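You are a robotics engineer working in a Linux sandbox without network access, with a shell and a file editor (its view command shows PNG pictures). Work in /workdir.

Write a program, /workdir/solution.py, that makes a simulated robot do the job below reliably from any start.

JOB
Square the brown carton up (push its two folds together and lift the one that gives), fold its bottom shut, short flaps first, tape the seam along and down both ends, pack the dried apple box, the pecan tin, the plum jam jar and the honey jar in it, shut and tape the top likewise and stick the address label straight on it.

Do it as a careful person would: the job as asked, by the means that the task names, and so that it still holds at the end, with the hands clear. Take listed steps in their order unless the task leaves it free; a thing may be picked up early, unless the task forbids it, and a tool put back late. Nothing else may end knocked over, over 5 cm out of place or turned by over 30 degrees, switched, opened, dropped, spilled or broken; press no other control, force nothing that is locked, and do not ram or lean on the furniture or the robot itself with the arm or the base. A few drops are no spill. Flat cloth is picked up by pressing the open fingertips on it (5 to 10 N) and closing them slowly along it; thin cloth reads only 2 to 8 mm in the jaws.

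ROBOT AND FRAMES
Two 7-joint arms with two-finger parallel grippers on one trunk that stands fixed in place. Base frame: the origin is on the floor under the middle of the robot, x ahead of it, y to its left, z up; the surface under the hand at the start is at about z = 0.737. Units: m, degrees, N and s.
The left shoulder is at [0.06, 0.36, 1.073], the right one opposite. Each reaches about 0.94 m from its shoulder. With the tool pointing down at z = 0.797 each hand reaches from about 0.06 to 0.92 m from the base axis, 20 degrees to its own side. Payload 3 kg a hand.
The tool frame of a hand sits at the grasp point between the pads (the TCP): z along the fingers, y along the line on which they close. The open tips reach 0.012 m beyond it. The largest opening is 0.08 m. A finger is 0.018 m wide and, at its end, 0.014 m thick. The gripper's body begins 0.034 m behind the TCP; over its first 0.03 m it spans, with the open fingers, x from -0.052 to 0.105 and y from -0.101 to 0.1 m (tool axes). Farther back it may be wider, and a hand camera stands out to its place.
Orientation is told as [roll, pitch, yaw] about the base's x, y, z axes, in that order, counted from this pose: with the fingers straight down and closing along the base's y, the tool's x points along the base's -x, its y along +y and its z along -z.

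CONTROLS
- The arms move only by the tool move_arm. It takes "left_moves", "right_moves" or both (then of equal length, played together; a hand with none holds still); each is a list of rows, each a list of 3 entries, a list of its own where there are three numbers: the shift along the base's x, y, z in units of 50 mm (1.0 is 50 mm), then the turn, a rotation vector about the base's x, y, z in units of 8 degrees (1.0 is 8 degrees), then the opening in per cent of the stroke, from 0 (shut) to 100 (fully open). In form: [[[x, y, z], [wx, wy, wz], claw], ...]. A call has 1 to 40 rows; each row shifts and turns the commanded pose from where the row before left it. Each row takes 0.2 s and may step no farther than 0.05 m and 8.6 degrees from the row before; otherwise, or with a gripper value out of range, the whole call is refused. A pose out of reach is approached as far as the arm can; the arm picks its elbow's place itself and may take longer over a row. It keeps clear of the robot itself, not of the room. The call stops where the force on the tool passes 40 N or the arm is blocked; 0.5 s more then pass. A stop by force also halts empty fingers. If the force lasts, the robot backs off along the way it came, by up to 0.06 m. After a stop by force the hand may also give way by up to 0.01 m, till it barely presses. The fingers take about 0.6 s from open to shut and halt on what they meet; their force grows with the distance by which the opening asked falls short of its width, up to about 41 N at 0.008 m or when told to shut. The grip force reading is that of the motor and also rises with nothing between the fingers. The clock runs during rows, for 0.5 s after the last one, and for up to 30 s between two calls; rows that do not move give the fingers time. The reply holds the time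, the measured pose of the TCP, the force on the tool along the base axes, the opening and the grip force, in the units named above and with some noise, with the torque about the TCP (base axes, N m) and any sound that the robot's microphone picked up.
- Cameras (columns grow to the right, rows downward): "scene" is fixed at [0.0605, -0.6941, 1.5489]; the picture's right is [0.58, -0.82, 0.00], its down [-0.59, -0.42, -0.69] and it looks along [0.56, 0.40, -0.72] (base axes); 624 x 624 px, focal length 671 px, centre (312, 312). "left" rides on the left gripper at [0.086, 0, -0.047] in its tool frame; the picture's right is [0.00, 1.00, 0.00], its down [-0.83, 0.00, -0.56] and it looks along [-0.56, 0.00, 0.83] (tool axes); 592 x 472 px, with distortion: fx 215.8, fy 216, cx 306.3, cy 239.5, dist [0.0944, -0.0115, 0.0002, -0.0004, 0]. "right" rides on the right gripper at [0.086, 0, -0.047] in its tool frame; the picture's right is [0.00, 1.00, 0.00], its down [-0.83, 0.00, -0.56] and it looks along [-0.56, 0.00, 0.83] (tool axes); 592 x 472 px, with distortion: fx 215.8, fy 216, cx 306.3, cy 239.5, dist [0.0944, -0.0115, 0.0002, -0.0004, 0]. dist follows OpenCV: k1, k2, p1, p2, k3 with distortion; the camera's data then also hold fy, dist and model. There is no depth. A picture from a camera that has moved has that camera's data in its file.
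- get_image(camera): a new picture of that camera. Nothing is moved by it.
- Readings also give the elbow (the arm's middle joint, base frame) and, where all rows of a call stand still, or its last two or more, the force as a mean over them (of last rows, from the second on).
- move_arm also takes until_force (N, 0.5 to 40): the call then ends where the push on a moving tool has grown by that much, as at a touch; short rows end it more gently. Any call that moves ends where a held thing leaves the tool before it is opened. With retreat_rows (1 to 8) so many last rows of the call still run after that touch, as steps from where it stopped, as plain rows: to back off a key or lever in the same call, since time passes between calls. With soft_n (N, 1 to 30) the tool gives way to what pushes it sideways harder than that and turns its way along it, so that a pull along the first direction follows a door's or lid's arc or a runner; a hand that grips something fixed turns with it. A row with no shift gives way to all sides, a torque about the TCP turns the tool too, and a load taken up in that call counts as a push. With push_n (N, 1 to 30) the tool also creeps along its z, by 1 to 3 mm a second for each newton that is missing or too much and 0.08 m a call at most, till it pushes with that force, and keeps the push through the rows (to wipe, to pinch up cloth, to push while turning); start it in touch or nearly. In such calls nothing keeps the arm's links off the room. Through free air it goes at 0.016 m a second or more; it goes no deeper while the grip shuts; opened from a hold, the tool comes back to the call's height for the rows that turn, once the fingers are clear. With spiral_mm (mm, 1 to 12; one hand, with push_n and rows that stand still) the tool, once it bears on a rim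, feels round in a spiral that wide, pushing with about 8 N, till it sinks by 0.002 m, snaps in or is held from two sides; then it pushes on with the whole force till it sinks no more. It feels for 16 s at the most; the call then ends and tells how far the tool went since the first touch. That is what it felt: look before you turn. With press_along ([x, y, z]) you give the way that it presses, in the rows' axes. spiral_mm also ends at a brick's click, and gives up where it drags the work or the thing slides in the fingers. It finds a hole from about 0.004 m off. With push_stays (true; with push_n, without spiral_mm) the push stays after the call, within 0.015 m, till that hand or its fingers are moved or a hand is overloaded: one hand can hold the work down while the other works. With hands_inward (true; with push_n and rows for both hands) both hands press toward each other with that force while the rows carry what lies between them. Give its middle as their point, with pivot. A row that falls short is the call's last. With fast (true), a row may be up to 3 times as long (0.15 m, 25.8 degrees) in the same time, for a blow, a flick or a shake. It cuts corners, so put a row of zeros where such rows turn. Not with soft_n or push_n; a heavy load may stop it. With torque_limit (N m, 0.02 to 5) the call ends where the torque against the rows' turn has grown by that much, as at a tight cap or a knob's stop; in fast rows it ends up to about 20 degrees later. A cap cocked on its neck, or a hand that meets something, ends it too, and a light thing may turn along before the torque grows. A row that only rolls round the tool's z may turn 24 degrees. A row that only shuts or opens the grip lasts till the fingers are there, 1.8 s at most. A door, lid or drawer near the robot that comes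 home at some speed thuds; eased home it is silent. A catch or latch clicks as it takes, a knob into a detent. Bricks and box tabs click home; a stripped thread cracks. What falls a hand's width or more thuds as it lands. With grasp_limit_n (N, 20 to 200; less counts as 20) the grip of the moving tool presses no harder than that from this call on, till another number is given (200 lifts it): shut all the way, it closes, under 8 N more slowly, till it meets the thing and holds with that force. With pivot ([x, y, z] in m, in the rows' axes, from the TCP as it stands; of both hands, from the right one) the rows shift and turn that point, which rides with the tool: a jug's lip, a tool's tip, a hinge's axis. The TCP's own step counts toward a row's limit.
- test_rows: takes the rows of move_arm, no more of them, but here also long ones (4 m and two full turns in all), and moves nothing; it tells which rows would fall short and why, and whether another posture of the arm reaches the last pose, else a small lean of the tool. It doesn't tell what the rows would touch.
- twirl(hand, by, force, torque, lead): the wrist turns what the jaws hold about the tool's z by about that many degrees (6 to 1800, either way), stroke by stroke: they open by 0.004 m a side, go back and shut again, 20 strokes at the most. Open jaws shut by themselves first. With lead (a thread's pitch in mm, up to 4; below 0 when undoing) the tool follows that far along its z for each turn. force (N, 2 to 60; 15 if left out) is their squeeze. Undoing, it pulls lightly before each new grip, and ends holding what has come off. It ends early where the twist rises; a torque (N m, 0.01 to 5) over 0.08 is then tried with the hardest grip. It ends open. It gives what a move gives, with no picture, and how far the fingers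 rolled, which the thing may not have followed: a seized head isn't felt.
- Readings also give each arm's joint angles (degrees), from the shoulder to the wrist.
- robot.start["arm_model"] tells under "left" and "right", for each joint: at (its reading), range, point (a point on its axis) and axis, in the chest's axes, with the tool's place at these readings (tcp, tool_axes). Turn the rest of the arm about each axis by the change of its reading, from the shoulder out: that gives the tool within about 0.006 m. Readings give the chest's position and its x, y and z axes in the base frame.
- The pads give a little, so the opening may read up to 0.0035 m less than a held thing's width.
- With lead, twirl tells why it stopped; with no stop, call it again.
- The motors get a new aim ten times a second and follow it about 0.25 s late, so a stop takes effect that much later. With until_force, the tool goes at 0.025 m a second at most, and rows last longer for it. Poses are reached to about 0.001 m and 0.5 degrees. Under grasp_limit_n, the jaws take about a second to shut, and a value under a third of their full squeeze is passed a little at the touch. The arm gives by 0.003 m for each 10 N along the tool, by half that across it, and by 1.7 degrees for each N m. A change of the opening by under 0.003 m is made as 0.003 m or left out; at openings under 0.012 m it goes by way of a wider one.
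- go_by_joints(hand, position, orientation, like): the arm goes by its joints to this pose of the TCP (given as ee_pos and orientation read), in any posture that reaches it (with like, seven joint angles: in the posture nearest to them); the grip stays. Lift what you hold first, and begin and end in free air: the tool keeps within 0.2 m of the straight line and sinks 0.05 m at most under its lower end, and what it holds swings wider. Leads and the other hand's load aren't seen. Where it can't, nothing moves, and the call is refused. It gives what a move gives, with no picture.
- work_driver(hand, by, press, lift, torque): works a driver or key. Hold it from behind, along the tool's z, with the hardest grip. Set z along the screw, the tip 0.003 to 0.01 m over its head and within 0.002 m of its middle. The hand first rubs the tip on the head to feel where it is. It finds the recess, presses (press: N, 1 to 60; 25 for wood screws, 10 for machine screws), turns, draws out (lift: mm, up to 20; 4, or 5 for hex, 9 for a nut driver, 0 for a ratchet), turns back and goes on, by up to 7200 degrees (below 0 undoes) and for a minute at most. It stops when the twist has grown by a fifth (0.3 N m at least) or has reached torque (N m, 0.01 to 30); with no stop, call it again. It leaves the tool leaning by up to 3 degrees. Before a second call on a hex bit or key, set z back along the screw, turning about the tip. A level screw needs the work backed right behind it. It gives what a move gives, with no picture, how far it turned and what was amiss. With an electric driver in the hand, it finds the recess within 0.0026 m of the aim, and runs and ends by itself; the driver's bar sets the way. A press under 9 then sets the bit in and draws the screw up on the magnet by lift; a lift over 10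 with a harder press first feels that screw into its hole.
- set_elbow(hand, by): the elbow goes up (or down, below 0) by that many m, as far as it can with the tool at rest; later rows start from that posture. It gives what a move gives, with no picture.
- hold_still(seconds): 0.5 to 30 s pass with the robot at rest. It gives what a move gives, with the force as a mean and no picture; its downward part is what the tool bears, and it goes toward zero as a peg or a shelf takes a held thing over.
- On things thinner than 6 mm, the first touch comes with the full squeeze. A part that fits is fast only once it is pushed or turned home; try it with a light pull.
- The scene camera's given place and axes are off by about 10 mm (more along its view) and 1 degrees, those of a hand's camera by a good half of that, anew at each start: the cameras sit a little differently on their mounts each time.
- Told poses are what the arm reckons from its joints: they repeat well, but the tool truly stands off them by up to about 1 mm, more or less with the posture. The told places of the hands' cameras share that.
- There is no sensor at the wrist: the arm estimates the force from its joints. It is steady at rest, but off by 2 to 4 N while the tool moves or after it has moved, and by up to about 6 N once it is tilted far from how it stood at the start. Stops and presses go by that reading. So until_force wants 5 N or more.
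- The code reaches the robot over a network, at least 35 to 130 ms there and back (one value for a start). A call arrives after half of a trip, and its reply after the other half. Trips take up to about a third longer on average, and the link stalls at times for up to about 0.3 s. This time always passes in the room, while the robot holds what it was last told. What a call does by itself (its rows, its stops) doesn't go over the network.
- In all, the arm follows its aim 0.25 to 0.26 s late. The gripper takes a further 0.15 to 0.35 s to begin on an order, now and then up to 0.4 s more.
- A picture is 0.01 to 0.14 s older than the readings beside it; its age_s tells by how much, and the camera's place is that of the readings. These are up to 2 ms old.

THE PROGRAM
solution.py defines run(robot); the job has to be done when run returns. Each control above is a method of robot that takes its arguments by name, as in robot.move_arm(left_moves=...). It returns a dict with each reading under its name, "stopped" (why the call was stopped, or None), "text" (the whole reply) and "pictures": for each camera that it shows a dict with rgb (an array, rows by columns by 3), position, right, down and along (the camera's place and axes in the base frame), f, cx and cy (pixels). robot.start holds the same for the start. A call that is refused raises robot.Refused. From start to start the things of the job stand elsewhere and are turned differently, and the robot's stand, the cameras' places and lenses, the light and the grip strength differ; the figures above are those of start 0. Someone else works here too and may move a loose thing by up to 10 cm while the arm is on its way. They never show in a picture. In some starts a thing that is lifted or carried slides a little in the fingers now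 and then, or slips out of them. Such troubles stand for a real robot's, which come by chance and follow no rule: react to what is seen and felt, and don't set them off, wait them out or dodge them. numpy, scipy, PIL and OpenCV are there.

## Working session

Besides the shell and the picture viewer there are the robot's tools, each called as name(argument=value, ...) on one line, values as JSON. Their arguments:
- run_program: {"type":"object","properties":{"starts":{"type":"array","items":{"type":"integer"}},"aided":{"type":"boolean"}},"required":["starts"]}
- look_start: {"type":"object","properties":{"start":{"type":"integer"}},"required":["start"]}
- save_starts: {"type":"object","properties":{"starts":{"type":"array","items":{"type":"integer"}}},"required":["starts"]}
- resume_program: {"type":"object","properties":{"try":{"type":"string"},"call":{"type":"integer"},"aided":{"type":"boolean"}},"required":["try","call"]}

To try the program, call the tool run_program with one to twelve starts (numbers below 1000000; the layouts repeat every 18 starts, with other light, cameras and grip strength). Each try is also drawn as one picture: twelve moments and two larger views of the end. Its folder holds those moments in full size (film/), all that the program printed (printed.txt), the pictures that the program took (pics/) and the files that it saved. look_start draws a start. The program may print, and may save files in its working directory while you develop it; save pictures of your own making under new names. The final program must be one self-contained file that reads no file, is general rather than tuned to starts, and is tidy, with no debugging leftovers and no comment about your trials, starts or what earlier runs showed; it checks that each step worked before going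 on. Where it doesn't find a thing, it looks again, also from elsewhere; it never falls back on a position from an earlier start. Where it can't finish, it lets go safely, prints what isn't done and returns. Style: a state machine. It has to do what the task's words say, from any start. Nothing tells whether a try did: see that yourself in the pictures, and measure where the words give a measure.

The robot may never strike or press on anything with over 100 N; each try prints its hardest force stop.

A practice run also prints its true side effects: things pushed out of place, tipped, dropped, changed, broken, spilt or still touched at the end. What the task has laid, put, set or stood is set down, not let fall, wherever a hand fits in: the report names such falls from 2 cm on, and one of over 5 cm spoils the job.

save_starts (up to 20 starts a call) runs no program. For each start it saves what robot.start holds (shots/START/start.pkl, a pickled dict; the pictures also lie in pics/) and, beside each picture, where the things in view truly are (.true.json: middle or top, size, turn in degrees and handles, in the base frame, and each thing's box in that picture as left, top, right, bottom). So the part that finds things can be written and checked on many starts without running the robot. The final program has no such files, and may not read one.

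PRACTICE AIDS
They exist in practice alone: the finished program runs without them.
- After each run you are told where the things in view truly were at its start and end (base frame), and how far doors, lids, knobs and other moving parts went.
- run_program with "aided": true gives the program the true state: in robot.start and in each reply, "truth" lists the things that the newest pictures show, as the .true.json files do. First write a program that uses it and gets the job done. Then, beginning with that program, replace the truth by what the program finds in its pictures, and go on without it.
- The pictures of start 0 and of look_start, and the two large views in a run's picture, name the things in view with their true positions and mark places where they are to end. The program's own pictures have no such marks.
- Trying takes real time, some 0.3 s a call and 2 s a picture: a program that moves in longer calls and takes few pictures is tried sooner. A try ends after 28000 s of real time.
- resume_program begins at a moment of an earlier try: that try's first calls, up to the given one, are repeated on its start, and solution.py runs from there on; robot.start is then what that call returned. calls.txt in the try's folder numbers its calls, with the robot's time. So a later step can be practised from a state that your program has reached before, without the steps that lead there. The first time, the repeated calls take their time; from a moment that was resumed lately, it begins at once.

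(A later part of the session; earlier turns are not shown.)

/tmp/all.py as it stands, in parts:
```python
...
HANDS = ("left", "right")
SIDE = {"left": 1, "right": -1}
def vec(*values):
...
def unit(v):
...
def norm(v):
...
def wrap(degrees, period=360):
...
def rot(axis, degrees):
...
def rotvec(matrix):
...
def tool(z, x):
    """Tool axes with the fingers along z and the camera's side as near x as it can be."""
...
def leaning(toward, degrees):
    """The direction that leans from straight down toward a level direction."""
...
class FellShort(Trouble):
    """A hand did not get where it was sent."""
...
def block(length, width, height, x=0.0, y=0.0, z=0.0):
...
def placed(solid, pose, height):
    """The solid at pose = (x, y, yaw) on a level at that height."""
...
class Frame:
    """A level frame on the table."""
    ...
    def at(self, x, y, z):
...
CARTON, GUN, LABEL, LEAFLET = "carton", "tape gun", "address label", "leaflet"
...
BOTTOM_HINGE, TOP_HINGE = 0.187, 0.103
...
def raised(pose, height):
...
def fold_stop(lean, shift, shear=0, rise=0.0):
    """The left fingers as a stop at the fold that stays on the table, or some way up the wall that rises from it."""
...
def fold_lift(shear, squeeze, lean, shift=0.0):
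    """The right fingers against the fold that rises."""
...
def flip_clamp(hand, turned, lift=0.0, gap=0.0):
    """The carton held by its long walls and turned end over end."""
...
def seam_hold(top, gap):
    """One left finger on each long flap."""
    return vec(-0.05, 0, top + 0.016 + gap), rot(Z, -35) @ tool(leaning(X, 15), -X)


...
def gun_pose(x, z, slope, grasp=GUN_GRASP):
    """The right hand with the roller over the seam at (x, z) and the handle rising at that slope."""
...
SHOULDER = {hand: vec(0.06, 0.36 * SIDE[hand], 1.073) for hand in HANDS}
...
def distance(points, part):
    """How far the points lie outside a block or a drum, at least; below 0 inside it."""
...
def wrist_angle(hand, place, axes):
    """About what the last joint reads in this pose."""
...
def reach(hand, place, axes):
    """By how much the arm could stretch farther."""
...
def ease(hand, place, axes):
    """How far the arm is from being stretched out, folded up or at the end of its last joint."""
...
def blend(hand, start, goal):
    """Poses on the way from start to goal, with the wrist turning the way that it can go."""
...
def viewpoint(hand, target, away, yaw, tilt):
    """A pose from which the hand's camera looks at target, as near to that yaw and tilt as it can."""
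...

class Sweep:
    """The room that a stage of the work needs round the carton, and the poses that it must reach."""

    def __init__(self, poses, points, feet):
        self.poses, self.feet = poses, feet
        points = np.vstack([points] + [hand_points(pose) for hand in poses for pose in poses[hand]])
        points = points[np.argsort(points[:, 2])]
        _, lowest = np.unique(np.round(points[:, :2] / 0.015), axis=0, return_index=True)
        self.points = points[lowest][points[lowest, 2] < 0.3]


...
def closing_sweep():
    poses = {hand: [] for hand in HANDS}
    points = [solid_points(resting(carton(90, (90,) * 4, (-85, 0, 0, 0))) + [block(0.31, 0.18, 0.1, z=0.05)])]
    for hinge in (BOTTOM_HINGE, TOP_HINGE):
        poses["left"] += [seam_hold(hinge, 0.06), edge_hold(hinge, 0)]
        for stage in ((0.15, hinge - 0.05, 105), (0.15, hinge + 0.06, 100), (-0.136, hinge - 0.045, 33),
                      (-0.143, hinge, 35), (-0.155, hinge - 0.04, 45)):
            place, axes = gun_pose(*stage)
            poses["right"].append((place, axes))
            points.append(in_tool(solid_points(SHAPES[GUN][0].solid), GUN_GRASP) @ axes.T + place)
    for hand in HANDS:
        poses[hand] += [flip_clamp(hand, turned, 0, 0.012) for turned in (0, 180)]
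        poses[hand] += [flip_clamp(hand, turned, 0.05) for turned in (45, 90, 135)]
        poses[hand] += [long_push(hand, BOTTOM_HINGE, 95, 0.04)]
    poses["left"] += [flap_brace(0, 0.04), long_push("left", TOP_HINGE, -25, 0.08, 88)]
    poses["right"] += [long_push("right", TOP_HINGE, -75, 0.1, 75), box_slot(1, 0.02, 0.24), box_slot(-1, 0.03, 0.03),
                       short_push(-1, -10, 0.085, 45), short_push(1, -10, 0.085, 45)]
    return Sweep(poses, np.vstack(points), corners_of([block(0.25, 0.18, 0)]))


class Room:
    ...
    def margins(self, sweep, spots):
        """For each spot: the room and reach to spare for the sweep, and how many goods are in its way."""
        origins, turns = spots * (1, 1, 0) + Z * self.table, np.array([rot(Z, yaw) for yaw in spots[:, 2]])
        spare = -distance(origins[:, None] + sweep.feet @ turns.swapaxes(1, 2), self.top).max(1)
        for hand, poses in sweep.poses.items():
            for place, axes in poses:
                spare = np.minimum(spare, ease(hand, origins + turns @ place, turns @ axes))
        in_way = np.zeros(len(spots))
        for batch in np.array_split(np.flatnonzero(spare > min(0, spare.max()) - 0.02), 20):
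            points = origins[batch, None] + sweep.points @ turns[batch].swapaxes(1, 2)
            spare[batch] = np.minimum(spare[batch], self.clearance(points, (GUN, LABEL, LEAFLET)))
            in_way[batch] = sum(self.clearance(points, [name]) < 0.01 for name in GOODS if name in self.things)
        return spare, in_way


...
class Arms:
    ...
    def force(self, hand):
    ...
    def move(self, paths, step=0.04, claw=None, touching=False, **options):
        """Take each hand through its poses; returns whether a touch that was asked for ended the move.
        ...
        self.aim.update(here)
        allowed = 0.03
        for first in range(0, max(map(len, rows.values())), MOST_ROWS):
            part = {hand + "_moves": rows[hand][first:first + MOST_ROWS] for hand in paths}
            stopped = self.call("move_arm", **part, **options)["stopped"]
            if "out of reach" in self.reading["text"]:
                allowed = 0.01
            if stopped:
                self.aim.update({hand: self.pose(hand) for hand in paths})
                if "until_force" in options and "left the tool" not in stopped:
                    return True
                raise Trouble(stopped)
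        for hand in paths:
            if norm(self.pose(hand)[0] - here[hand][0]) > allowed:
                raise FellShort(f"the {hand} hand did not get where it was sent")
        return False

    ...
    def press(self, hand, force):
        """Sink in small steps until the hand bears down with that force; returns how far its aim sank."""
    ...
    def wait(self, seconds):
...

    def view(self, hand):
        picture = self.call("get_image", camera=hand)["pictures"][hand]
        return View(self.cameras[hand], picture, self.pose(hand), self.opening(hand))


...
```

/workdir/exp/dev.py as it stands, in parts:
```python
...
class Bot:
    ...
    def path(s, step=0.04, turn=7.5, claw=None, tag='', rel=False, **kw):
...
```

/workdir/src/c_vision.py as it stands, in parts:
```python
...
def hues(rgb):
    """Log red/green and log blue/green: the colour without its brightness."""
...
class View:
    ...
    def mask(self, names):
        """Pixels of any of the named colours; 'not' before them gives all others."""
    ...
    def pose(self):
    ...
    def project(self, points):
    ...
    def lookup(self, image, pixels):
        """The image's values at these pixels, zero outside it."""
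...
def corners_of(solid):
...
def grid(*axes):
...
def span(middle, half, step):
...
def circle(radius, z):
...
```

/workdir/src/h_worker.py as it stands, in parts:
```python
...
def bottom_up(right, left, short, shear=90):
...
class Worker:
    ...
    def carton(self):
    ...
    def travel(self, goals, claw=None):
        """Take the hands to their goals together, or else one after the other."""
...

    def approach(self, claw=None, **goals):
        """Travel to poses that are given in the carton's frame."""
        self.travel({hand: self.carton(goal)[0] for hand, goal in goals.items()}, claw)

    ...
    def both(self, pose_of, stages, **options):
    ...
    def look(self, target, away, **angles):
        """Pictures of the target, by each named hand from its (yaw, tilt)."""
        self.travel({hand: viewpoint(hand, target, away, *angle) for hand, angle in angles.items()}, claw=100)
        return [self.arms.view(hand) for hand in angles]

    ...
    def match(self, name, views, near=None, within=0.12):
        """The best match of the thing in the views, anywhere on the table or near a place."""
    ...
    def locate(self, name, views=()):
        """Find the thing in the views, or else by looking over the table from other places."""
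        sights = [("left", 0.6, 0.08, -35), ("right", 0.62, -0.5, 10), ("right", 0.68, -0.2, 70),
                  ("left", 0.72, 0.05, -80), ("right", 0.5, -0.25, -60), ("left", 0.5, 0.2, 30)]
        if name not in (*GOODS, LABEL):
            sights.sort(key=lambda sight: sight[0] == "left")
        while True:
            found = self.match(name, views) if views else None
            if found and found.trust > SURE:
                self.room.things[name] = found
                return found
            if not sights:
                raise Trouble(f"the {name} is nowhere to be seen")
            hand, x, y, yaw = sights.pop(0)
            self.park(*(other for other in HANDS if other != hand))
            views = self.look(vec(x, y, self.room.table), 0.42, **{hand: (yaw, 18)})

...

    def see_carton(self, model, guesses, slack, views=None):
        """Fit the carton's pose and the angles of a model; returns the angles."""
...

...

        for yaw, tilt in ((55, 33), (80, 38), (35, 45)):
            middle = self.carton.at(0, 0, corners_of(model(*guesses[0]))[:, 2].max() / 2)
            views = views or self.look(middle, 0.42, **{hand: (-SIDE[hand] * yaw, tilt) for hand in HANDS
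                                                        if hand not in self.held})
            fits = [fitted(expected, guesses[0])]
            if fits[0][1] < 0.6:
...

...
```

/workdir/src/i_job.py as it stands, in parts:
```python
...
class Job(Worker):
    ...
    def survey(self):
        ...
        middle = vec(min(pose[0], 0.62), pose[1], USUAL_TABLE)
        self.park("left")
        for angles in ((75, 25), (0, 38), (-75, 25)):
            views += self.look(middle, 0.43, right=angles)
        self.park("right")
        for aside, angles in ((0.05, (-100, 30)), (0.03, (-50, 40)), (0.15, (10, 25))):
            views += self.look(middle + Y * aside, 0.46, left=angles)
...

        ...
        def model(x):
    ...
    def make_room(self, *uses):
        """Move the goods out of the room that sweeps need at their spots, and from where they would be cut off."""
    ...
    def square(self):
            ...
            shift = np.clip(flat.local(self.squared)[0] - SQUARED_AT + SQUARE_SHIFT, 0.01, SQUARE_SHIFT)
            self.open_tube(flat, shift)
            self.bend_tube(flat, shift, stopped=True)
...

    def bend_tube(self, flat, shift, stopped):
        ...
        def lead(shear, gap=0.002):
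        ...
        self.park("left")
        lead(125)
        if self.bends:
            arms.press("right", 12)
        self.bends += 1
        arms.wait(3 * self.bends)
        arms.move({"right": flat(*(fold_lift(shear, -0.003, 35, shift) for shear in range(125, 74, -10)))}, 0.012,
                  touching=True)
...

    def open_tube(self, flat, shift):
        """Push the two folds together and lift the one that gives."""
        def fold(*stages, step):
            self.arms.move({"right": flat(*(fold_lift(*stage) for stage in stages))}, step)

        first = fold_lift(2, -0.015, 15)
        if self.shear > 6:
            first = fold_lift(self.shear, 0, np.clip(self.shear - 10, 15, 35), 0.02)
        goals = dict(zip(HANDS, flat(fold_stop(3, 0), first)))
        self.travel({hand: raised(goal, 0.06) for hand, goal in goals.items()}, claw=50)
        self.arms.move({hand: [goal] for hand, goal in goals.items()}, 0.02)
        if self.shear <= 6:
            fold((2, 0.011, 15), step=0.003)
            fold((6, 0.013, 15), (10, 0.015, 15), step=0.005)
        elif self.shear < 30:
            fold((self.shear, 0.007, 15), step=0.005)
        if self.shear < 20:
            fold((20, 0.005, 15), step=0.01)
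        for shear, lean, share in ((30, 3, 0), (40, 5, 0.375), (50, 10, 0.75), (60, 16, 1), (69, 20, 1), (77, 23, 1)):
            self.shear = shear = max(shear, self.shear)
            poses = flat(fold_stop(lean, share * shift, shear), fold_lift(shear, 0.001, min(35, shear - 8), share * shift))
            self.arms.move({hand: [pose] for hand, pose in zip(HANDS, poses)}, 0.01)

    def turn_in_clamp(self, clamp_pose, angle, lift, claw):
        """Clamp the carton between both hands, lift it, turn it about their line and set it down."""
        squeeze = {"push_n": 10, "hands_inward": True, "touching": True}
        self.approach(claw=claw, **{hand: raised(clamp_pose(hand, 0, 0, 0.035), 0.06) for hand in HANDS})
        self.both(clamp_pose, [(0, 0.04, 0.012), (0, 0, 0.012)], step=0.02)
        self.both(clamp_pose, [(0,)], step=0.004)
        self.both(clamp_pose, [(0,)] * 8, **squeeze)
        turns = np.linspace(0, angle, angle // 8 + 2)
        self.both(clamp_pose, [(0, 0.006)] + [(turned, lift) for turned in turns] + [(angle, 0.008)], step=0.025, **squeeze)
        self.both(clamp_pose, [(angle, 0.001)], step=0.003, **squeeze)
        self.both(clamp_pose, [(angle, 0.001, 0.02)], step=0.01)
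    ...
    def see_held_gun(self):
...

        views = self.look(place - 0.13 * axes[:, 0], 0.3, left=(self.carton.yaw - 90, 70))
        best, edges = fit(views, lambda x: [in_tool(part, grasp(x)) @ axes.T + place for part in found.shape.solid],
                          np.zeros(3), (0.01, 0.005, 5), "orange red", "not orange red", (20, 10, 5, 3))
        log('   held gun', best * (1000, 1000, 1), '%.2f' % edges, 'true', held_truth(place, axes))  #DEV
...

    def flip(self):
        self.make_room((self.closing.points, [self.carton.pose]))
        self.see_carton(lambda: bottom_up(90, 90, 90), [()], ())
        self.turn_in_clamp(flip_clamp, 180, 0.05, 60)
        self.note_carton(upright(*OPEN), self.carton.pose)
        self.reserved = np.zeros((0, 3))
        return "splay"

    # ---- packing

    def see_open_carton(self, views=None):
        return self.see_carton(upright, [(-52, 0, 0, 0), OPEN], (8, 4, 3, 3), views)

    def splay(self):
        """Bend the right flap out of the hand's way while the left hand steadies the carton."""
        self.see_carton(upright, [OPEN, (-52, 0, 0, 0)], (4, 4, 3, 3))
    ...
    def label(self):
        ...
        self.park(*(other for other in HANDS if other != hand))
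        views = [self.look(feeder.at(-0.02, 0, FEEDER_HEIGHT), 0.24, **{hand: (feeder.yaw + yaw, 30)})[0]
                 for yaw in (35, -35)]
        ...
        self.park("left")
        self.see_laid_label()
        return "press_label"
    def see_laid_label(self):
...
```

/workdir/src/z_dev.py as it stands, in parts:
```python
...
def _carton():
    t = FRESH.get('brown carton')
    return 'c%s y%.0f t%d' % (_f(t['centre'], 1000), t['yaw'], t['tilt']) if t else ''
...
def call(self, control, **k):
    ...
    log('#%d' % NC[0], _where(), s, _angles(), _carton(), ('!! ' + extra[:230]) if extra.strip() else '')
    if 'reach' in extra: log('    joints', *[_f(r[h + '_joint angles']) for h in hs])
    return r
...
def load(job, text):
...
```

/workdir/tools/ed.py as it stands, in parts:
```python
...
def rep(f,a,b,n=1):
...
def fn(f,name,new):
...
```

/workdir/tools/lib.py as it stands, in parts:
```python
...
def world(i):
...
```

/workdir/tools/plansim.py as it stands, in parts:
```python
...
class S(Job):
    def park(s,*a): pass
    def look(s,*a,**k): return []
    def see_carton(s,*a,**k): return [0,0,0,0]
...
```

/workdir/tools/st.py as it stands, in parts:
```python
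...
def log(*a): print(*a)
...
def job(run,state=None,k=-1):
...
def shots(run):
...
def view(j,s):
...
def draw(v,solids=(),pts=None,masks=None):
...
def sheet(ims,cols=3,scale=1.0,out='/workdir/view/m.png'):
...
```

```bash
cd /workdir && ls tools; cat > tools/kin.py <<'E'
"""offline kinematics: postures along the elbow swivel"""
exec(open('/workdir/tools/lib.py').read())
from scipy.optimize import least_squares
_S=pickle.load(open('/workdir/shots/0/start.pkl','rb')); AM=_S['arm_model']; CH=vec(0,0,1.073)
def fk(h,q):
    m=AM[h]; R=np.eye(3); t=np.zeros(3); P=[]
    for j,a in zip(m['joints'],q):
        p=vec(*j['point']); P.append(R@p+t+CH); r=rot(j['axis'],a-j['at']); t=t+R@(p-r@p); R=R@r
    return R@vec(*m['tcp'])+t+CH,R@np.array(m['tool_axes']).T,P
def swivel(h,q):
    P=fk(h,q)[2]; s=SHOULDER[h]; a=unit(P[5]-s); e=P[3]-s; e=e-a*(a@e); u=unit(Z-a*a[2]); return np.degrees(np.arctan2(-SIDE[h]*np.cross(u,e)@a,u@e))
def ik(h,pose,sw,q0):
    def f(q):
        p,R,_=fk(h,q); return np.r_[(p-pose[0])*1000,rotvec(R@pose[1].T),wrap(swivel(h,q)-sw)]
    r=least_squares(f,q0); return r.x,r.cost
def follow(h,poses,sw=0,q=None):
    q=vec(*_S[h+'_joint angles']) if q is None else q
    for g in poses:
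        for p in blend(h,fk(h,q)[:2],g)[1::2]+[g]: q,c=ik(h,p,sw,q)
    return q
E
python3 - <<'E'
exec(open('/workdir/tools/kin.py').read())
print(AM['left'].keys(),[j['range'] for j in AM['left']['joints']])
q=vec(-16,99,70,109,-33,-11,110); p,R,P=fk('left',q); print(p,R,P[3],P[5],swivel('left',q))
print('right',swivel('right',vec(8,45,-38,113,72,112,16)))
for sw in (80,70,60,45,30,15,0,-15):
    q,c=ik('left',(p-Z*.03,R),sw,q); print(sw,q.round(),round(c,2))
E
```

```text
build.sh
cam.py
ed.py
hues.py
l.sh
last.sh
lib.py
mont.py
plansim.py
sh.py
show.sh
sq.sh
st.py
sum.sh
truth.pyTraceback (most recent call last):
  File "<stdin>", line 2, in <module>
KeyError: 'joints'
```

```bash
cd /workdir && python3 - <<'E'
exec(open('/workdir/tools/kin.py').read())
print(str(AM['left'])[:1200])
E
```

```text
{'at': [7.6, -4.47, 7.43, 126.54, 0.73, 57.8, 14.69], 'range': [[-164.0, 164.0], [-99.0, 99.0], [-164.0, 164.0], [6.0, 174.0], [-164.0, 164.0], [-33.0, 179.0], [-209.0, 119.0]], 'point': [[0.06, 0.36, 0.0], [0.06, 0.36, 0.0], [0.0356, 0.3633, 0.315], [0.115, 0.3419, 0.3214], [0.4719, 0.2476, 0.1872], [0.4719, 0.2476, 0.1872], [0.5572, 0.2253, 0.0804]], 'axis': [[0.0, 0.0, -1.0], [0.1322, 0.9912, 0.0], [0.0773, -0.0103, -0.997], [0.2589, 0.9658, 0.0101], [-0.8196, 0.2142, 0.5314], [0.2524, 0.9676, -0.0007], [-0.0014, 0.0011, 1.0]], 'slides': [False, False, False, False, False, False, False], 'tcp': [0.5573, 0.2252, -0.0196], 'tool_axes': [[-1.0, -0.0012, -0.0014], [-0.0012, 1.0, -0.0011], [0.0014, -0.0011, -1.0]]}
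```

```bash
cd /workdir && python3 - <<'E'
import sys; sys.path.insert(0,'/workdir/tools')
from ed import *
rep('/workdir/tools/kin.py',"""    for j,a in zip(m['joints'],q):
        p=vec(*j['point']); P.append(R@p+t+CH); r=rot(j['axis'],a-j['at']);""","""    for j,a in enumerate(q):
        p=vec(*m['point'][j]); P.append(R@p+t+CH); r=rot(m['axis'][j],a-m['at'][j]);""")
exec(open('/workdir/tools/kin.py').read())
q=vec(-16,99,70,109,-33,-11,110); p,R,P=fk('left',q); print(p,R,P[3],P[5],swivel('left',q))
print('right',swivel('right',vec(8,45,-38,113,72,112,16)), fk('right',vec(8,45,-38,113,72,112,16))[:2])
for sw in (80,70,60,45,30,15,0,-15):
    q,c=ik('left',(p-Z*.03,R),sw,q); print(sw,q.round(),round(c,2))
F=Frame((.524,-.301,5),.741)
for h in HANDS:
  for sw in (0,40):
    q=None
    for t in (0,90,180):
        q=follow(h,F(flip_clamp(h,t)),sw,q); print(h,sw,t,q.round(),wrist_angle(h,*F(flip_clamp(h,t))[0]).round())
E
```

```text
[ 0.51 -0.2   0.86] [[ 0.01 -1.    0.07]
 [-0.21 -0.07 -0.98]
 [ 0.98 -0.   -0.21]] [0.38 0.37 1.  ] [ 0.41 -0.    0.87] 88.07421144093182
right -26.212785614390874 (array([ 0.54, -0.4 ,  0.86]), array([[-0.03,  1.  , -0.09],
       [ 0.21,  0.09,  0.97],
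       [ 0.98,  0.01, -0.21]]))
80 [  -6.  101.   67.   74. -145.  -19.  225.] 0.0
70 [  -5.   96.   58.   81. -113.  -22.  199.] 0.0
60 [ -1.  90.  51.  83. -97. -28. 190.] 0.0
45 [  6.  82.  40.  84. -85. -37. 189.] 0.0
30 [ 15.  77.  27.  82. -76. -46. 193.] 0.0
15 [ 26.  73.  14.  81. -67. -54. 199.] 0.0
0 [ 36.  72.  -0.  79. -59. -61. 205.] 0.0
-15 [ 46.  74. -14.  77. -50. -68. 212.] 0.0
left 0 0 [  43.   43.   -0.  105.  128.   56. -154.] -81.0
left 0 90 [ 41.  45.  -0. 105. 131.  69. -68.] 7.0
left 0 180 [ 43.  46.  -0. 103. 128.  56.  24.] 99.0
left 40 0 [ 183.  -58. -132.  101.  110.   29. -170.] -81.0
left 40 90 [ 181.  -60. -133.  101.  110.   43.  -82.] 7.0
left 40 180 [ 184.  -60. -134.  100.  110.   31.    9.] 99.0
right 0 0 [ -27.   38.   -0.  115.   56.   93. -157.] -182.0
right 0 90 [-28.  43.  -0. 109.  60. 105. -66.] -94.0
right 0 180 [-27.  41.  -0. 113.  56.  92.  22.] -2.0
right 40 0 [ 105.  -54. -130.  118.   26.   71. -136.] -182.0
right 40 90 [ 108.  -58. -133.  112.   33.   82.  -48.] -94.0
right 40 180 [ 107.  -57. -132.  117.   25.   71.   43.] -2.0
```

```bash
cd /tmp && cat > t.py <<'E'
exec(open('/workdir/tools/st.py').read())
ims=[]
for r in ('063_start27','063_start23','055_start3'):
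    try: j=job(r,'splay',0)
    except Exception as e: print(r,e); continue
    S=shots(r); c=j.carton
    for n,s in S.items():
        if s['state'] in('flip','splay') and s['tag']=='look' and norm(s['pose'][0][:2]-c.origin[:2])<.2:
            v=view(j,s); hue=hues(cv2.blur(v.rgb,(3,3))); pts=grid(span(0,.1,.02),(-.011,.011),[.189])
            on,off=(v.lookup(hue,v.project(c.origin+p@c.axes.T)) for p in (pts,pts+np.sign(pts)*Y*.045))
            print(r,n,s['T']['brown carton']['centre'][2],np.percentile(np.linalg.norm(on-off,axis=1),(15,50,85))*100,np.median(on-off,0)*100)
            if r.endswith('27') and len(ims)<4: ims.append(draw(v,pts=c.origin+pts@c.axes.T)[60:400,100:500])
sheet(ims,4,.7)
E
python3 t.py
```

```text
063_start27 281 0.875 [29.5 50.4 58.2] [ 25.7 -43. ]
063_start27 297 0.875 [36.7 56.7 60.6] [ 27.5 -48.8]
063_start27 298 0.875 [45.3 74.3 80.4] [ 25.1 -69.9]
063_start27 311 0.791 [10.3 25.  61.9] [  3.  -15.4]
063_start27 331 0.791 [12.7 26.1 61.3] [  4.5 -14.8]
063_start27 345 0.791 [ 6.2 19.5 27.9] [  7.8 -17.4]
063_start27 346 0.791 [ 4.3 15.4 27.5] [  6.1 -11.3]
063_start27 356 0.875 [38.6 59.  61.4] [ 28.1 -51.8]
063_start27 357 0.875 [45.9 73.8 83. ] [ 25.1 -69.3]
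063_start23 269 0.884 [50.6 65.3 69.5] [ 27.8 -59.2]
063_start23 270 0.884 [53.4 73.6 78.1] [ 25.3 -68.7]
063_start23 280 0.8 [ 5.8 14.5 26.7] [  6.8 -12.5]
063_start23 281 0.8 [ 3.7 18.4 24.8] [  6.1 -10.6]
063_start23 295 0.8 [ 5.4 20.6 34. ] [  9.5 -18.5]
063_start23 296 0.8 [ 3.3 16.9 36.9] [  3.2 -10. ]
055_start3 list index out of range
```

View /workdir/view/m.png

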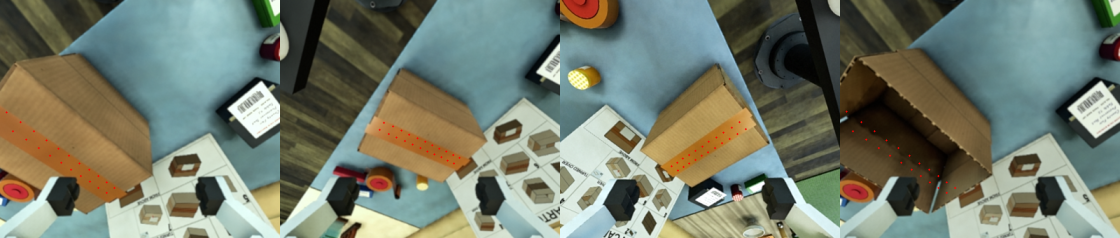

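```bash
cd /workdir && grep -l "left the tool" runs/*/log.txt; sed -n '/^#50 /,/^#75 /p' runs/063_start22/log.txt | grep -v -E ' pic |see (pec|plu|hon)' | cut -c1-150 | head -40; for f in $(grep -l "left the tool" runs/0[345]*/log.txt); do echo $f; grep -A1 "left the tool" $f | cut -c1-260 | head -8; done
```

```text
runs/031_start0/log.txt
runs/033_start0/log.txt
runs/059_start0/log.txt
runs/063_start22/log.txt
#50 >take L 562,145,851 F-3,-1,0 w80 lw2 c693,-65,747 y-73 t0 
   see dried apple box 0.564,0.149,79.394 trust 0.89 shape0 err -0,2 0.4
#52 >take L 563,150,831 F-1,-1,1 w65 lw2 c693,-65,747 y-73 t0 
#53 take L 564,149,771 F-0,-2,-0 w65 lw2 c693,-65,747 y-73 t0 
#54 take L 564,149,771 F-1,-2,1 w51 lw2 c693,-65,747 y-73 t0 
#55 take L 564,149,801 F-3,-2,-2 w51 lw2 c693,-65,747 y-73 t0 
#56 >put L 580,178,895 F-3,-2,-0 w46 e295 lw2 c693,-65,747 y-73 t0 !! heard: thud stopped in row 6 (left hand): the held thing left the tool; the comm
TROUBLE lay_out stopped in row 6 (left hand): the held thing left the tool; the commanded pose is now the measured one
#57 back_off L 580,178,935 F-1,-3,2 w16 lw2 c693,-65,747 y-73 t0 
#58 clear_away L 580,178,936 F-0,-3,2 w0 lw2 c693,-65,747 y-73 t0 
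#59 release L 580,178,936 F-0,-3,2 w71 lw2 c693,-65,747 y-73 t0 
#60 >park L 371,500,1101 F-2,-2,-2 w71  c693,-65,747 y-73 t0 
== lay_out @60 t118 real111
#61 >look L 634,-31,1055 F-4,-2,0 w80 M0.3,-0.4,0.1 | R 635,-265,1055 F-1,1,-1 w80 lw2 c693,-65,747 y-73 t0 
   see carton 0.717,-0.147,-72.981 [] trust 0.90 err -1,-0 yaw 0.0 | lw2
#64 >look L 606,301,1081 F-1,-2,-2 w80  c693,-65,747 y-73 t0 
   see dried apple box 0.591,0.145,90.690 trust 0.91 shape0 err -1,-2 -0.3
#66 >park R 390,-640,1099 F-1,-0,-1 w80  c693,-65,747 y-73 t0 
#67 park R 390,-640,1099 F-1,-0,-1 w80  c693,-65,747 y-73 t0 
#68 >take L 591,144,854 F-2,-3,1 w80 lw2 c693,-65,747 y-73 t0 
   see dried apple box 0.591,0.149,91.028 trust 0.91 shape0 err -1,2 0.0
#70 >take L 591,182,834 F-1,-0,1 w65 lw2 c693,-65,747 y-73 t0 
#71 take L 591,169,775 F-2,-2,-1 w65 lw2 c693,-65,747 y-73 t0 
#72 take L 591,169,775 F-2,-4,-0 w51 M0.5,-0.3,0.1 lw2 c693,-65,747 y-73 t0 
#73 take L 592,175,804 F-2,-2,-2 w51 lw2 c693,-65,747 y-73 t0 
#74 >put L 843,339,924 F-2,-1,-1 w51 lw2 c693,-65,747 y-73 t0 
#75 >put L 872,358,805 F-2,-1,-1 w51 lw2 c693,-65,747 y-73 t0 
runs/031_start0/log.txt
#56  R 512,4,987 o0,-8,54 F0.6,-1.2,-1.0 w30.0 e306/36 heard: thud stopped in row 6 (right hand): the held thing left the tool; the commanded pose is now the measured one
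#57  R 588,-258,803 o-0,-7,90 F-0.7,3.7,10.2 w0.0 e4/1 
runs/033_start0/log.txt
#2  L 679,162,834 o0,0,-87 F0.5,0.0,1.1 w48.7 e0/0 stopped in row 4 (left hand): the held thing left the tool; the commanded pose is now the measured one btf=-52 fbf=90 ftf=-51 ltf=1 rbf=90 rw=89 tin:[0.684, 0.162, 0.752] y-80 t0
#3 pic left  btf=-52 fbf=90 ftf=-51 ltf=1 rbf=90 rw=89 tin:[0.684, 0.162, 0.752] y-80 t0
runs/059_start0/log.txt
#61 >put L 689,100,887 F-0,-1,0 w4 e163 lw2 c569,-188,739 y-98 t0 !! stopped in row 5 (left hand): the held thing left the tool; the commanded pose is now the measured one
TROUBLE lay_out stopped in row 5 (left hand): the held thing left the tool; the commanded pose is now the measured one
#62 back_off L 684,94,926 F0,-0,1 w0 lw2 c569,-188,739 y-98 t0 
--
#202 >put R 525,-610,796 F-1,-2,-1 w0  c600,-216,874 y6 t90 !! stopped in row 36 (right hand): the held thing left the tool; the commanded pose is now the measured one
TROUBLE tape_bottom stopped in row 36 (right hand): the held thing left the tool; the commanded pose is now the measured one
END tape_bottom t450 real478
```

```bash
cd /workdir && grep -h -E "held gun|  far |  near |  tape " runs/063_start*/log.txt runs/059_start*/log.txt | cut -c1-120; grep -B3 "held gun" runs/063_start23/log.txt | grep pic; cat > /tmp/t.py <<'E'
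exec(open('/workdir/tools/st.py').read())
import re
r='063_start23'; j=job(r,'tape_bottom',0); S=shots(r); L=open('/workdir/runs/%s/log.txt'%r).read().split('\n')
ims=[]
for i,l in enumerate(L):
    if 'held gun' in l:
        n=int(re.match(r'#(\d+)',L[i-1]).group(1)); v=view(j,S[n]); ims.append(draw(v)[80:380,100:500]); 
        if len(ims)==1: ims.append(draw(v,masks='orange red')[80:380,100:500])
sheet(ims,4,.8)
E
python3 /tmp/t.py
```

```text
   held gun [-1.7  1.8  0.2] 0.64 true [ 1.8 -0.4  1. ]
   far 122.7 higher 0.3
   near -123.1
   held gun [-0.   1.8 -0.1] 0.61 true [-0.1 -0.2 -0.2]
   far 125.3 higher 0.4
   near -119.8
   held gun [-1.7 -5.8 -5. ] 0.57 true [ 0.8 -0.9 -0.9]
   held gun [-2.4 -0.1 -3.3] 0.55 true [ 1.3  0.2 -0.6]
   far 120.9 higher 0.2
   near -123.7
   tape [61.6 63.7 67.1 67.7] [array([ 94.9, 101.3], dtype=float32), array([16.7, 48.3], dtype=float32)]
   held gun [-2.6 -2.6 -4. ] 0.55 true [ 0.8  0.1 -0. ]
   far 123.9 higher -1.1
   near -120.8
   tape [56.3 64.7 65.3 65.7] [array([80.8, 84.1], dtype=float32), array([43.2, 49.3], dtype=float32)]
   held gun [-3.8  2.2 -1.6] 0.57 true [ 2.1  0.6 -1.1]
   far 122.3 higher 0.2
   near -121.5
   tape [66.6 66.8 68.1 70.1] [array([121.2, 122.5], dtype=float32), array([41.8, 44.1], dtype=float32)]
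   held gun [-0.5  1.9 -0.5] 0.58 true [-0.5  0.4 -0.2]
   held gun [0.2 0.6 0.5] 0.61 true [-1.7 -1.  -0. ]
   far 123.5 higher -1.1
   near -127.8
   held gun [1.8 6.9 0. ] 0.54 true [-1.5  0.4 -0.1]
   held gun [-1.9 -1.6 -1.2] 0.58 true [-0.1 -0.8 -1.2]
   far 122.3 higher -0.5
   near -121.9
   held gun [-2.9  1.2  1. ] 0.67 true [ 2.8 -0.5  0.3]
   far 124.7 higher -0.1
   near -120.1
   tape [86.4 89.  90.9 91.5] [array([137.1, 147.2], dtype=float32), array([27.4, 34.4], dtype=float32)]
#193 pic left
#217 pic left
#488 pic left
```

View /workdir/view/m.png

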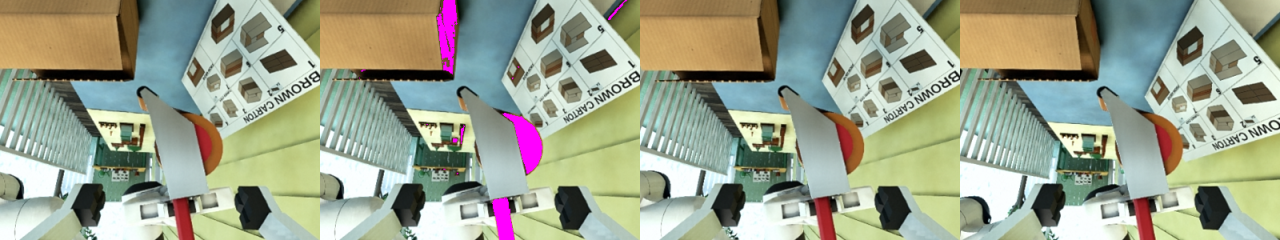

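```bash
cd /workdir && cat > /tmp/e.py <<'E'
import sys; sys.path.insert(0,'/workdir/tools')
from ed import *
# squaring
rep('i','''        lead(125)
        if self.bends:
            arms.press("right", 12)
        self.bends += 1
        arms.wait(3 * self.bends)
''','''        arms.move({"right": flat(raised(fold_lift(125, 0.001, 35, shift), -0.026))}, 0.01)
        arms.press("right", 12)
        self.bends += 1
        arms.wait(6)
''')
fn('i','open_tube','''
    def open_tube(self, flat, shift):
        """Push the two folds together and lift the one that gives."""
        def fold(*stages, step):
            self.arms.move({"right": flat(*(fold_lift(*stage) for stage in stages))}, step)

        def stop(share):
            return fold_stop(np.interp(self.shear, (30, 40, 60, 77), (3, 5, 16, 23)), share * shift, self.shear)

        first = fold_lift(2, -0.015, 15)
        if self.shear > 6:
            first = fold_lift(self.shear, 0, np.clip(self.shear - 10, 15, 35), 0.02)
        goals = dict(zip(HANDS, flat(stop(0), first)))
        self.travel({hand: raised(goal, 0.06) for hand, goal in goals.items()}, claw=50)
        self.arms.move({hand: [goal] for hand, goal in goals.items()}, 0.02)
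        if self.shear <= 6:
            fold((2, 0.011, 15), step=0.003)
            fold((6, 0.013, 15), (10, 0.015, 15), step=0.005)
        elif self.shear < 30:
            fold((self.shear, 0.007, 15), step=0.005)
        if self.shear < 20:
            fold((20, 0.005, 15), step=0.01)
        rise = 0
        for shear, share in ((30, 0), (40, 0.375), (50, 0.75), (60, 1), (69, 1), (77, 1)):
            self.shear = max(shear, self.shear)
            poses = flat(stop(share), raised(fold_lift(self.shear, 0.001, min(35, self.shear - 8), share * shift), rise))
            self.arms.move({hand: [pose] for hand, pose in zip(HANDS, poses)}, 0.01)
            rise += max(0, self.arms.force("right")[2] - 16) / 4000
''')
# looking
rep('h','''        self.travel({hand: viewpoint(hand, target, away, *angle) for hand, angle in angles.items()}, claw=100)
''','''        self.make_way(*angles, *self.held)
        self.travel({hand: viewpoint(hand, target, away, *angle) for hand, angle in angles.items()}, claw=100)
''')
rep('h','''    def approach(self, claw''','''    def make_way(self, *working):
        self.park(*(hand for hand in HANDS if hand not in working))

    def approach(self, claw''')
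rep('h','''            self.park(*(other for other in HANDS if other != hand))
            views = self.look(vec(x, y''','''            views = self.look(vec(x, y''')
rep('h','self.park(*(other for other in HANDS if other != hand))','self.make_way(hand)',0)
rep('i','''        self.park(*(other for other in HANDS if other != hand))
        views = [self.look(feeder''','''        views = [self.look(feeder''')
rep('i','''        self.park("left")
        for angles in ((75''','''        for angles in ((75''')
rep('i','''        self.park("right")
        for aside''','''        for aside''')
rep('i','''        self.park("left")
        self.see_laid_label()''','''        self.see_laid_label()''')
rep('i','''        views = self.look(place - 0.13 * axes[:, 0], 0.3, left=(self.carton.yaw - 90, 70))
''','''        views = [self.look(place - 0.13 * axes[:, 0], 0.3, left=(self.carton.yaw - yaw, 70))[0] for yaw in (90, 50)]
''')
rep('i','np.zeros(3), (0.01, 0.005, 5), "orange red"','np.zeros(3), (0.01, 0.003, 2), "orange red"')
# seam hold and arm clearance
rep('e','rot(Z, -35) @ tool(leaning(X, 15), -X)','rot(Z, -48) @ tool(leaning(X, 28), -X)')
rep('f','''class Sweep:
    """The room that a stage of the work needs round the carton, and the poses that it must reach."""

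    def __init__(self, poses, points, feet):
        self.poses, self.feet = poses, feet
''','''def elbow_room(left, right):
    """How far the left wrist stays from the right arm, with the hands in these poses."""
    wrist, arm = (place - 0.207 * axes[..., 2] - SHOULDER["right"] for place, axes in (left, right))
    return np.cross(arm, wrist)[..., 2] / np.linalg.norm(arm[..., :2], axis=-1) - 0.135


class Sweep:
    """The room that a stage of the work needs round the carton, and the poses that it must reach."""

    def __init__(self, poses, points, feet, pairs=()):
        self.poses, self.feet, self.pairs = poses, feet, pairs
''')
rep('f','''    return Sweep(poses, np.vstack(points), corners_of([block(0.25, 0.18, 0)]))''','''    return Sweep(poses, np.vstack(points), corners_of([block(0.25, 0.18, 0)]), [(seam_hold(0, 0), gun_pose(0.15, 0, 105))])''')
rep('f','''        in_way = np.zeros(len(spots))
''','''        for pair in sweep.pairs:
            spare = np.minimum(spare, elbow_room(*((origins + turns @ place, turns @ axes) for place, axes in pair)))
        in_way = np.zeros(len(spots))
''')
# elbow, flip
rep('g','''    def view(self, hand):''','''    def raise_elbow(self, hand):
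        """Keep the wrist from straightening out, where it would flip over."""
        if self.reading[hand + "_joint angles"][5] < 45:
            self.call("set_elbow", hand=hand, by=0.2)

    def view(self, hand):''')
rep('g','''                raise FellShort(''','''                self.aim.update({hand: self.pose(hand) for hand in paths})
                raise FellShort(''')
rep('i','''        self.both(clamp_pose, [(0, 0.04, 0.012), (0, 0, 0.012)], step=0.02)
''','''        self.both(clamp_pose, [(0, 0.04, 0.012), (0, 0, 0.012)], step=0.02)
        for hand in HANDS:
            self.arms.raise_elbow(hand)
''')
rep('i','''        self.both(clamp_pose, [(0, 0.006)] + [(turned, lift) for turned in turns] + [(angle, 0.008)], step=0.025, **squeeze)
''','''        with contextlib.suppress(FellShort):
            self.both(clamp_pose, [(0, 0.006), *((turned, lift) for turned in turns), (angle, 0.008)], step=0.025, **squeeze)
''')
fn('i','flip','''
    def flip(self):
        """Turn the carton over, unless its dark inside shows already."""
        views = self.look_at_carton(BOTTOM_HINGE)
        self.see_carton(lambda: bottom_up(90, 90, 90), [()], (), views)
        top, = placed([grid(span(0, 0.1, 0.02), span(0, 0.06, 0.02), [BOTTOM_HINGE])], self.carton.pose, self.room.table)
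        log('   dark', [view.lookup(view.mask("dark"), view.project(top)).mean() for view in views])  #DEV
        if np.mean([view.lookup(view.mask("dark"), view.project(top)) for view in views]) > 0.4:
            self.reserved = np.zeros((0, 3))
            return "splay"
        self.make_room((self.closing.points, [self.carton.pose]))
        self.see_carton(lambda: bottom_up(90, 90, 90), [()], ())
        self.turn_in_clamp(flip_clamp, 180, 0.05, 60)
        return "flip"
''')
rep('h','''    def see_carton(self''','''    def look_at_carton(self, height, yaw=55, tilt=33):
        angles = {hand: (-SIDE[hand] * yaw, tilt) for hand in HANDS if hand not in self.held}
        return self.look(self.carton.at(0, 0, height / 2), 0.42, **angles)

    def see_carton(self''')
rep('h','''        for yaw, tilt in ((55, 33), (80, 38), (35, 45)):
            middle = self.carton.at(0, 0, corners_of(model(*guesses[0]))[:, 2].max() / 2)
            views = views or self.look(middle, 0.42, **{hand: (-SIDE[hand] * yaw, tilt) for hand in HANDS
                                                        if hand not in self.held})
''','''        for sight in ((), (80, 38), (42, 48)):
            views = views or self.look_at_carton(corners_of(model(*guesses[0]))[:, 2].max(), *sight)
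''')
rep('z',"""    if 'reach' in extra: log(""","""    if 'reach' in extra or control == 'set_elbow' or any(r[h + '_joint angles'][5] < 20 for h in hs): log(""")
E
python3 /tmp/e.py; sed -i 's/def look(s/def make_way(s,*a): pass\n    def look(s/' tools/plansim.py; python3 tools/plansim.py 1 v | cut -c1-150; cat > /tmp/t.py <<'E'
exec(open('/workdir/tools/st.py').read())
for r,st in (('063_start27','splay'),('063_start23','splay'),('063_start22','tape_bottom'),('063_start19','tape_bottom')):
    j=job(r,st,-1); S=shots(r); c=j.carton
    for n,s in list(S.items())[-60 if st=='splay' else -2:]:
        if s['state'] in('flip',st) and s['tag']=='look' and norm(s['pose'][0][:2]-c.origin[:2])<.2:
            v=view(j,s); top,=placed([grid(span(0, 0.1, 0.02), span(0, 0.06, 0.02), [BOTTOM_HINGE])], c.pose, j.room.table)
            print(r,n,s['T']['brown carton']['centre'][2],v.lookup(v.mask('dark'),v.project(top)).mean().round(2))
E
python3 /tmp/t.py
```

```text
0 0 ok 4s Lho Ldr slide | spot [0.57, -0.16, 10.0] 11 23 | Ldr Lpe
1 0 ok 2s Lho Lpl Lpe Ldr | spot [0.61, -0.28, -5.0] 14 15 | Ldr
2 0 ok 4s Lho slide | spot [0.56, -0.17, 10.0] 13 27 | Lpe Lho
3 0 ok 3s Lho slide-box Lpe | spot [0.62, -0.23, -5.0] 12 12 | Ldr Lpe Lpl
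4 0 ok 5s Lpl Ldr slide | spot [0.64, -0.2, -10.0] 7 26 | Ldr slide-box Lpe Lpl Lho
5 0 ok 5s Lho Lpl Ldr slide | spot [0.57, -0.13, 10.0] 13 21 | Lpl Lho
6 0 ok 3s Lho slide | spot [0.51, -0.31, 5.0] 3 21 |
7 0 ok 4s Lho Lpe Ldr slide | spot [0.55, -0.11, 15.0] 15 22 | Lpe
8 0 ok 4s slide-box Ldr Lpe slide | spot [0.54, -0.12, 15.0] 11 26 | Ldr Lpe
9 0 ok 4s Lho Lpl slide | spot [0.52, -0.3, 5.0] 7 22 | Lpe
10 0 ok 5s Lpl slide | spot [0.55, -0.2, 10.0] 13 25 | Lpe Lpl
11 0 ok 3s Lpl Ldr slide | spot [0.57, -0.27, 5.0] 22 23 | Ldr
12 0 ok 3s slide | spot [0.61, -0.15, 0.0] 9 22 | Ldr Lpe
13 0 ok 3s Lho Lpl slide-box | spot [0.58, -0.29, 0.0] 19 21 | Lpl Lho
14 0 ok 3s Lpl slide | spot [0.48, -0.4, -5.0] -1 27 | Lpe
15 0 ok 5s Lho Rpl Lpe slide | spot [0.64, -0.23, -10.0] 10 22 | Lpe Rpl Lho
16 0 ok 4s Lho Lpl Ldr slide | spot [0.6, -0.2, 0.0] 10 23 | Lpe Lpl Lho
17 0 ok 4s Lho slide-box slide-box slide | spot [0.55, -0.24, 5.0] 0 25 |
18 of 18
063_start27 281 0.875 0.0
063_start27 297 0.875 0.0
063_start27 298 0.875 0.0
063_start27 311 0.791 0.69
063_start27 331 0.791 0.65
063_start27 345 0.791 0.91
063_start27 346 0.791 0.97
063_start27 356 0.875 0.0
063_start27 357 0.875 0.0
063_start23 269 0.884 0.0
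063_start23 270 0.884 0.0
063_start23 280 0.8 0.84
063_start23 281 0.8 0.9
063_start23 295 0.8 0.48
063_start23 296 0.8 0.84
063_start22 264 0.881 0.0
063_start22 265 0.881 0.0
063_start19 246 0.874 0.0
063_start19 247 0.874 0.0
```

```bash
cd /workdir && sed -i 's/for view in views\]) > 0.4:/for view in views]) > 0.3:/' src/i_job.py && cat > tools/bind.py <<'E'
"""what limits the closing spot in the given layouts"""
import sys
exec(open('/workdir/tools/lib.py').read())
sw=closing_sweep(); ims=[]
def detail(room,spot):
    F=Frame(spot,room.table); out={'feet':-distance(placed([sw.feet],spot,room.table)[0],room.top).max()}
    for h in HANDS:
        for k,p in enumerate(sw.poses[h]):
            q=F(p)[0]; out['%s%d%s'%(h[0],k,'r' if reach(h,*q)==ease(h,*q) else 'w' if abs(wrist_angle(h,*q)+45)>150 else 'f')]=ease(h,*q)
    out['elbow']=elbow_room(*F(*sw.pairs[0])); P=placed([sw.points],spot,room.table)[0]
    for n in (GUN,LABEL,LEAFLET):
        d=np.min([distance(P,b) for b in room.things[n].blocks],0); out[n[:5]+str((sw.points[d.argmin()]*1000).astype(int))]=d.min()
    return ' '.join('%s:%d'%(k,v*1000) for k,v in sorted(out.items(),key=lambda kv:kv[1])[:6])
for i in map(int,sys.argv[1:]):
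    room,flat=world(i); spots=grid(span(0.58, 0.16, 0.01), span(-0.22, 0.26, 0.01), range(-20, 36, 5))
    sp,inw=room.margins(sw,spots); spot=spots[np.argmax(20*np.minimum(sp,.022)-.03*inw-.002*abs(spots[:,2]-5))]
    print(i,spot,detail(room,spot))
    im=np.full((450,600,3),255,np.uint8); px=lambda p:np.stack([200-p[...,1]*500,(1.15-p[...,0])*500],-1).astype(np.int32)
    cv2.polylines(im,[px(room.top[0])],True,(0,0,0))
    for p,q in zip(px(placed([sw.points],spot,0)[0]),sw.points): cv2.circle(im,tuple(map(int,p)),1,(255,0,0) if q[2]<.08 else (0,170,0),-1)
    for n,f in room.things.items():
        for b in f.blocks: cv2.polylines(im,[cv2.convexHull(px(b.reshape(-1,3)))],True,(0,0,0))
    ims.append(im)
sheet(ims,2,.9)
E
python3 tools/bind.py 14 17 6 4
```

```text
14 [ 0.48 -0.4  -5.  ] leafl[ 320 -100  176]:-1 r3f:0 l10r:1 r2f:6 feet:7 r4f:8
17 [ 0.55 -0.24  5.  ] addre[ 30 240  22]:0 r3f:0 leafl[ 320 -100  176]:1 tape [   0 -289   32]:5 r2f:8 r4f:13
6 [ 0.51 -0.31  5.  ] tape [  30 -289   32]:3 r3f:8 l9w:11 l1w:13 l3w:13 r2f:16
4 [  0.64  -0.2  -10.  ] feet:6 r18w:9 r17w:13 r5r:13 r3f:14 r0r:20
```

View /workdir/view/m.png

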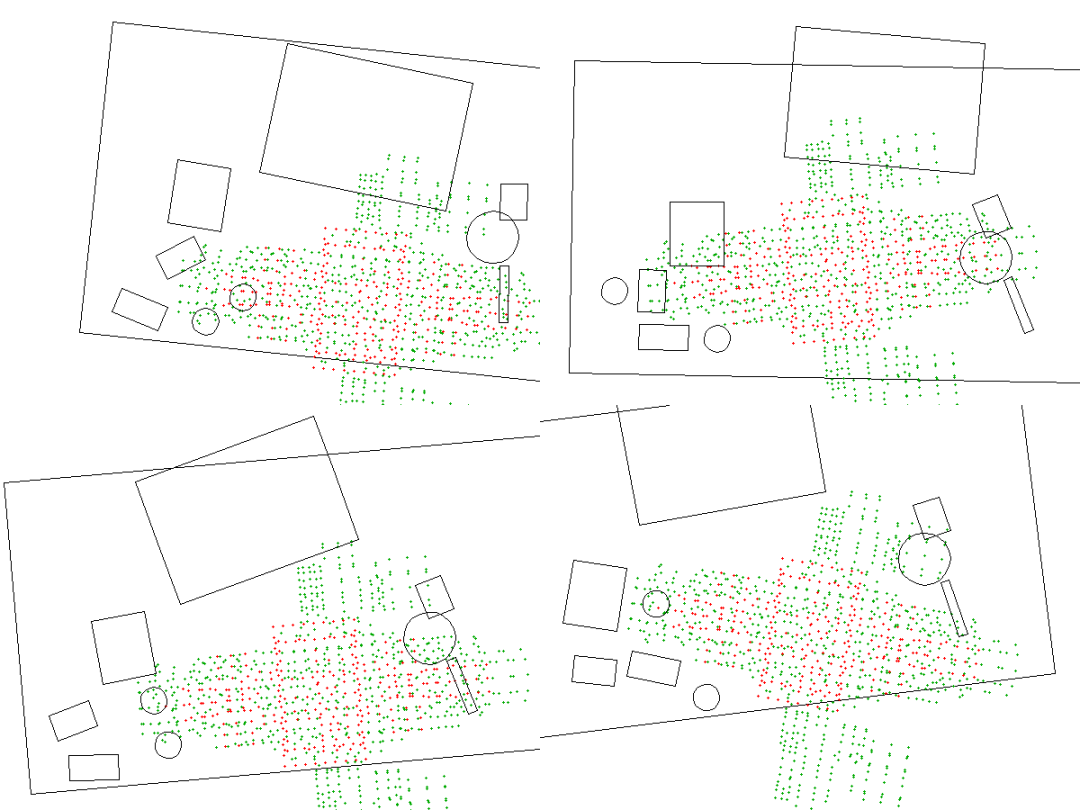

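```bash
cd /workdir && tools/build.sh dev MAXT=2 && python3 -m pyflakes solution.py 2>&1 | head
```

```text
python3.13: No module named pyflakes
```

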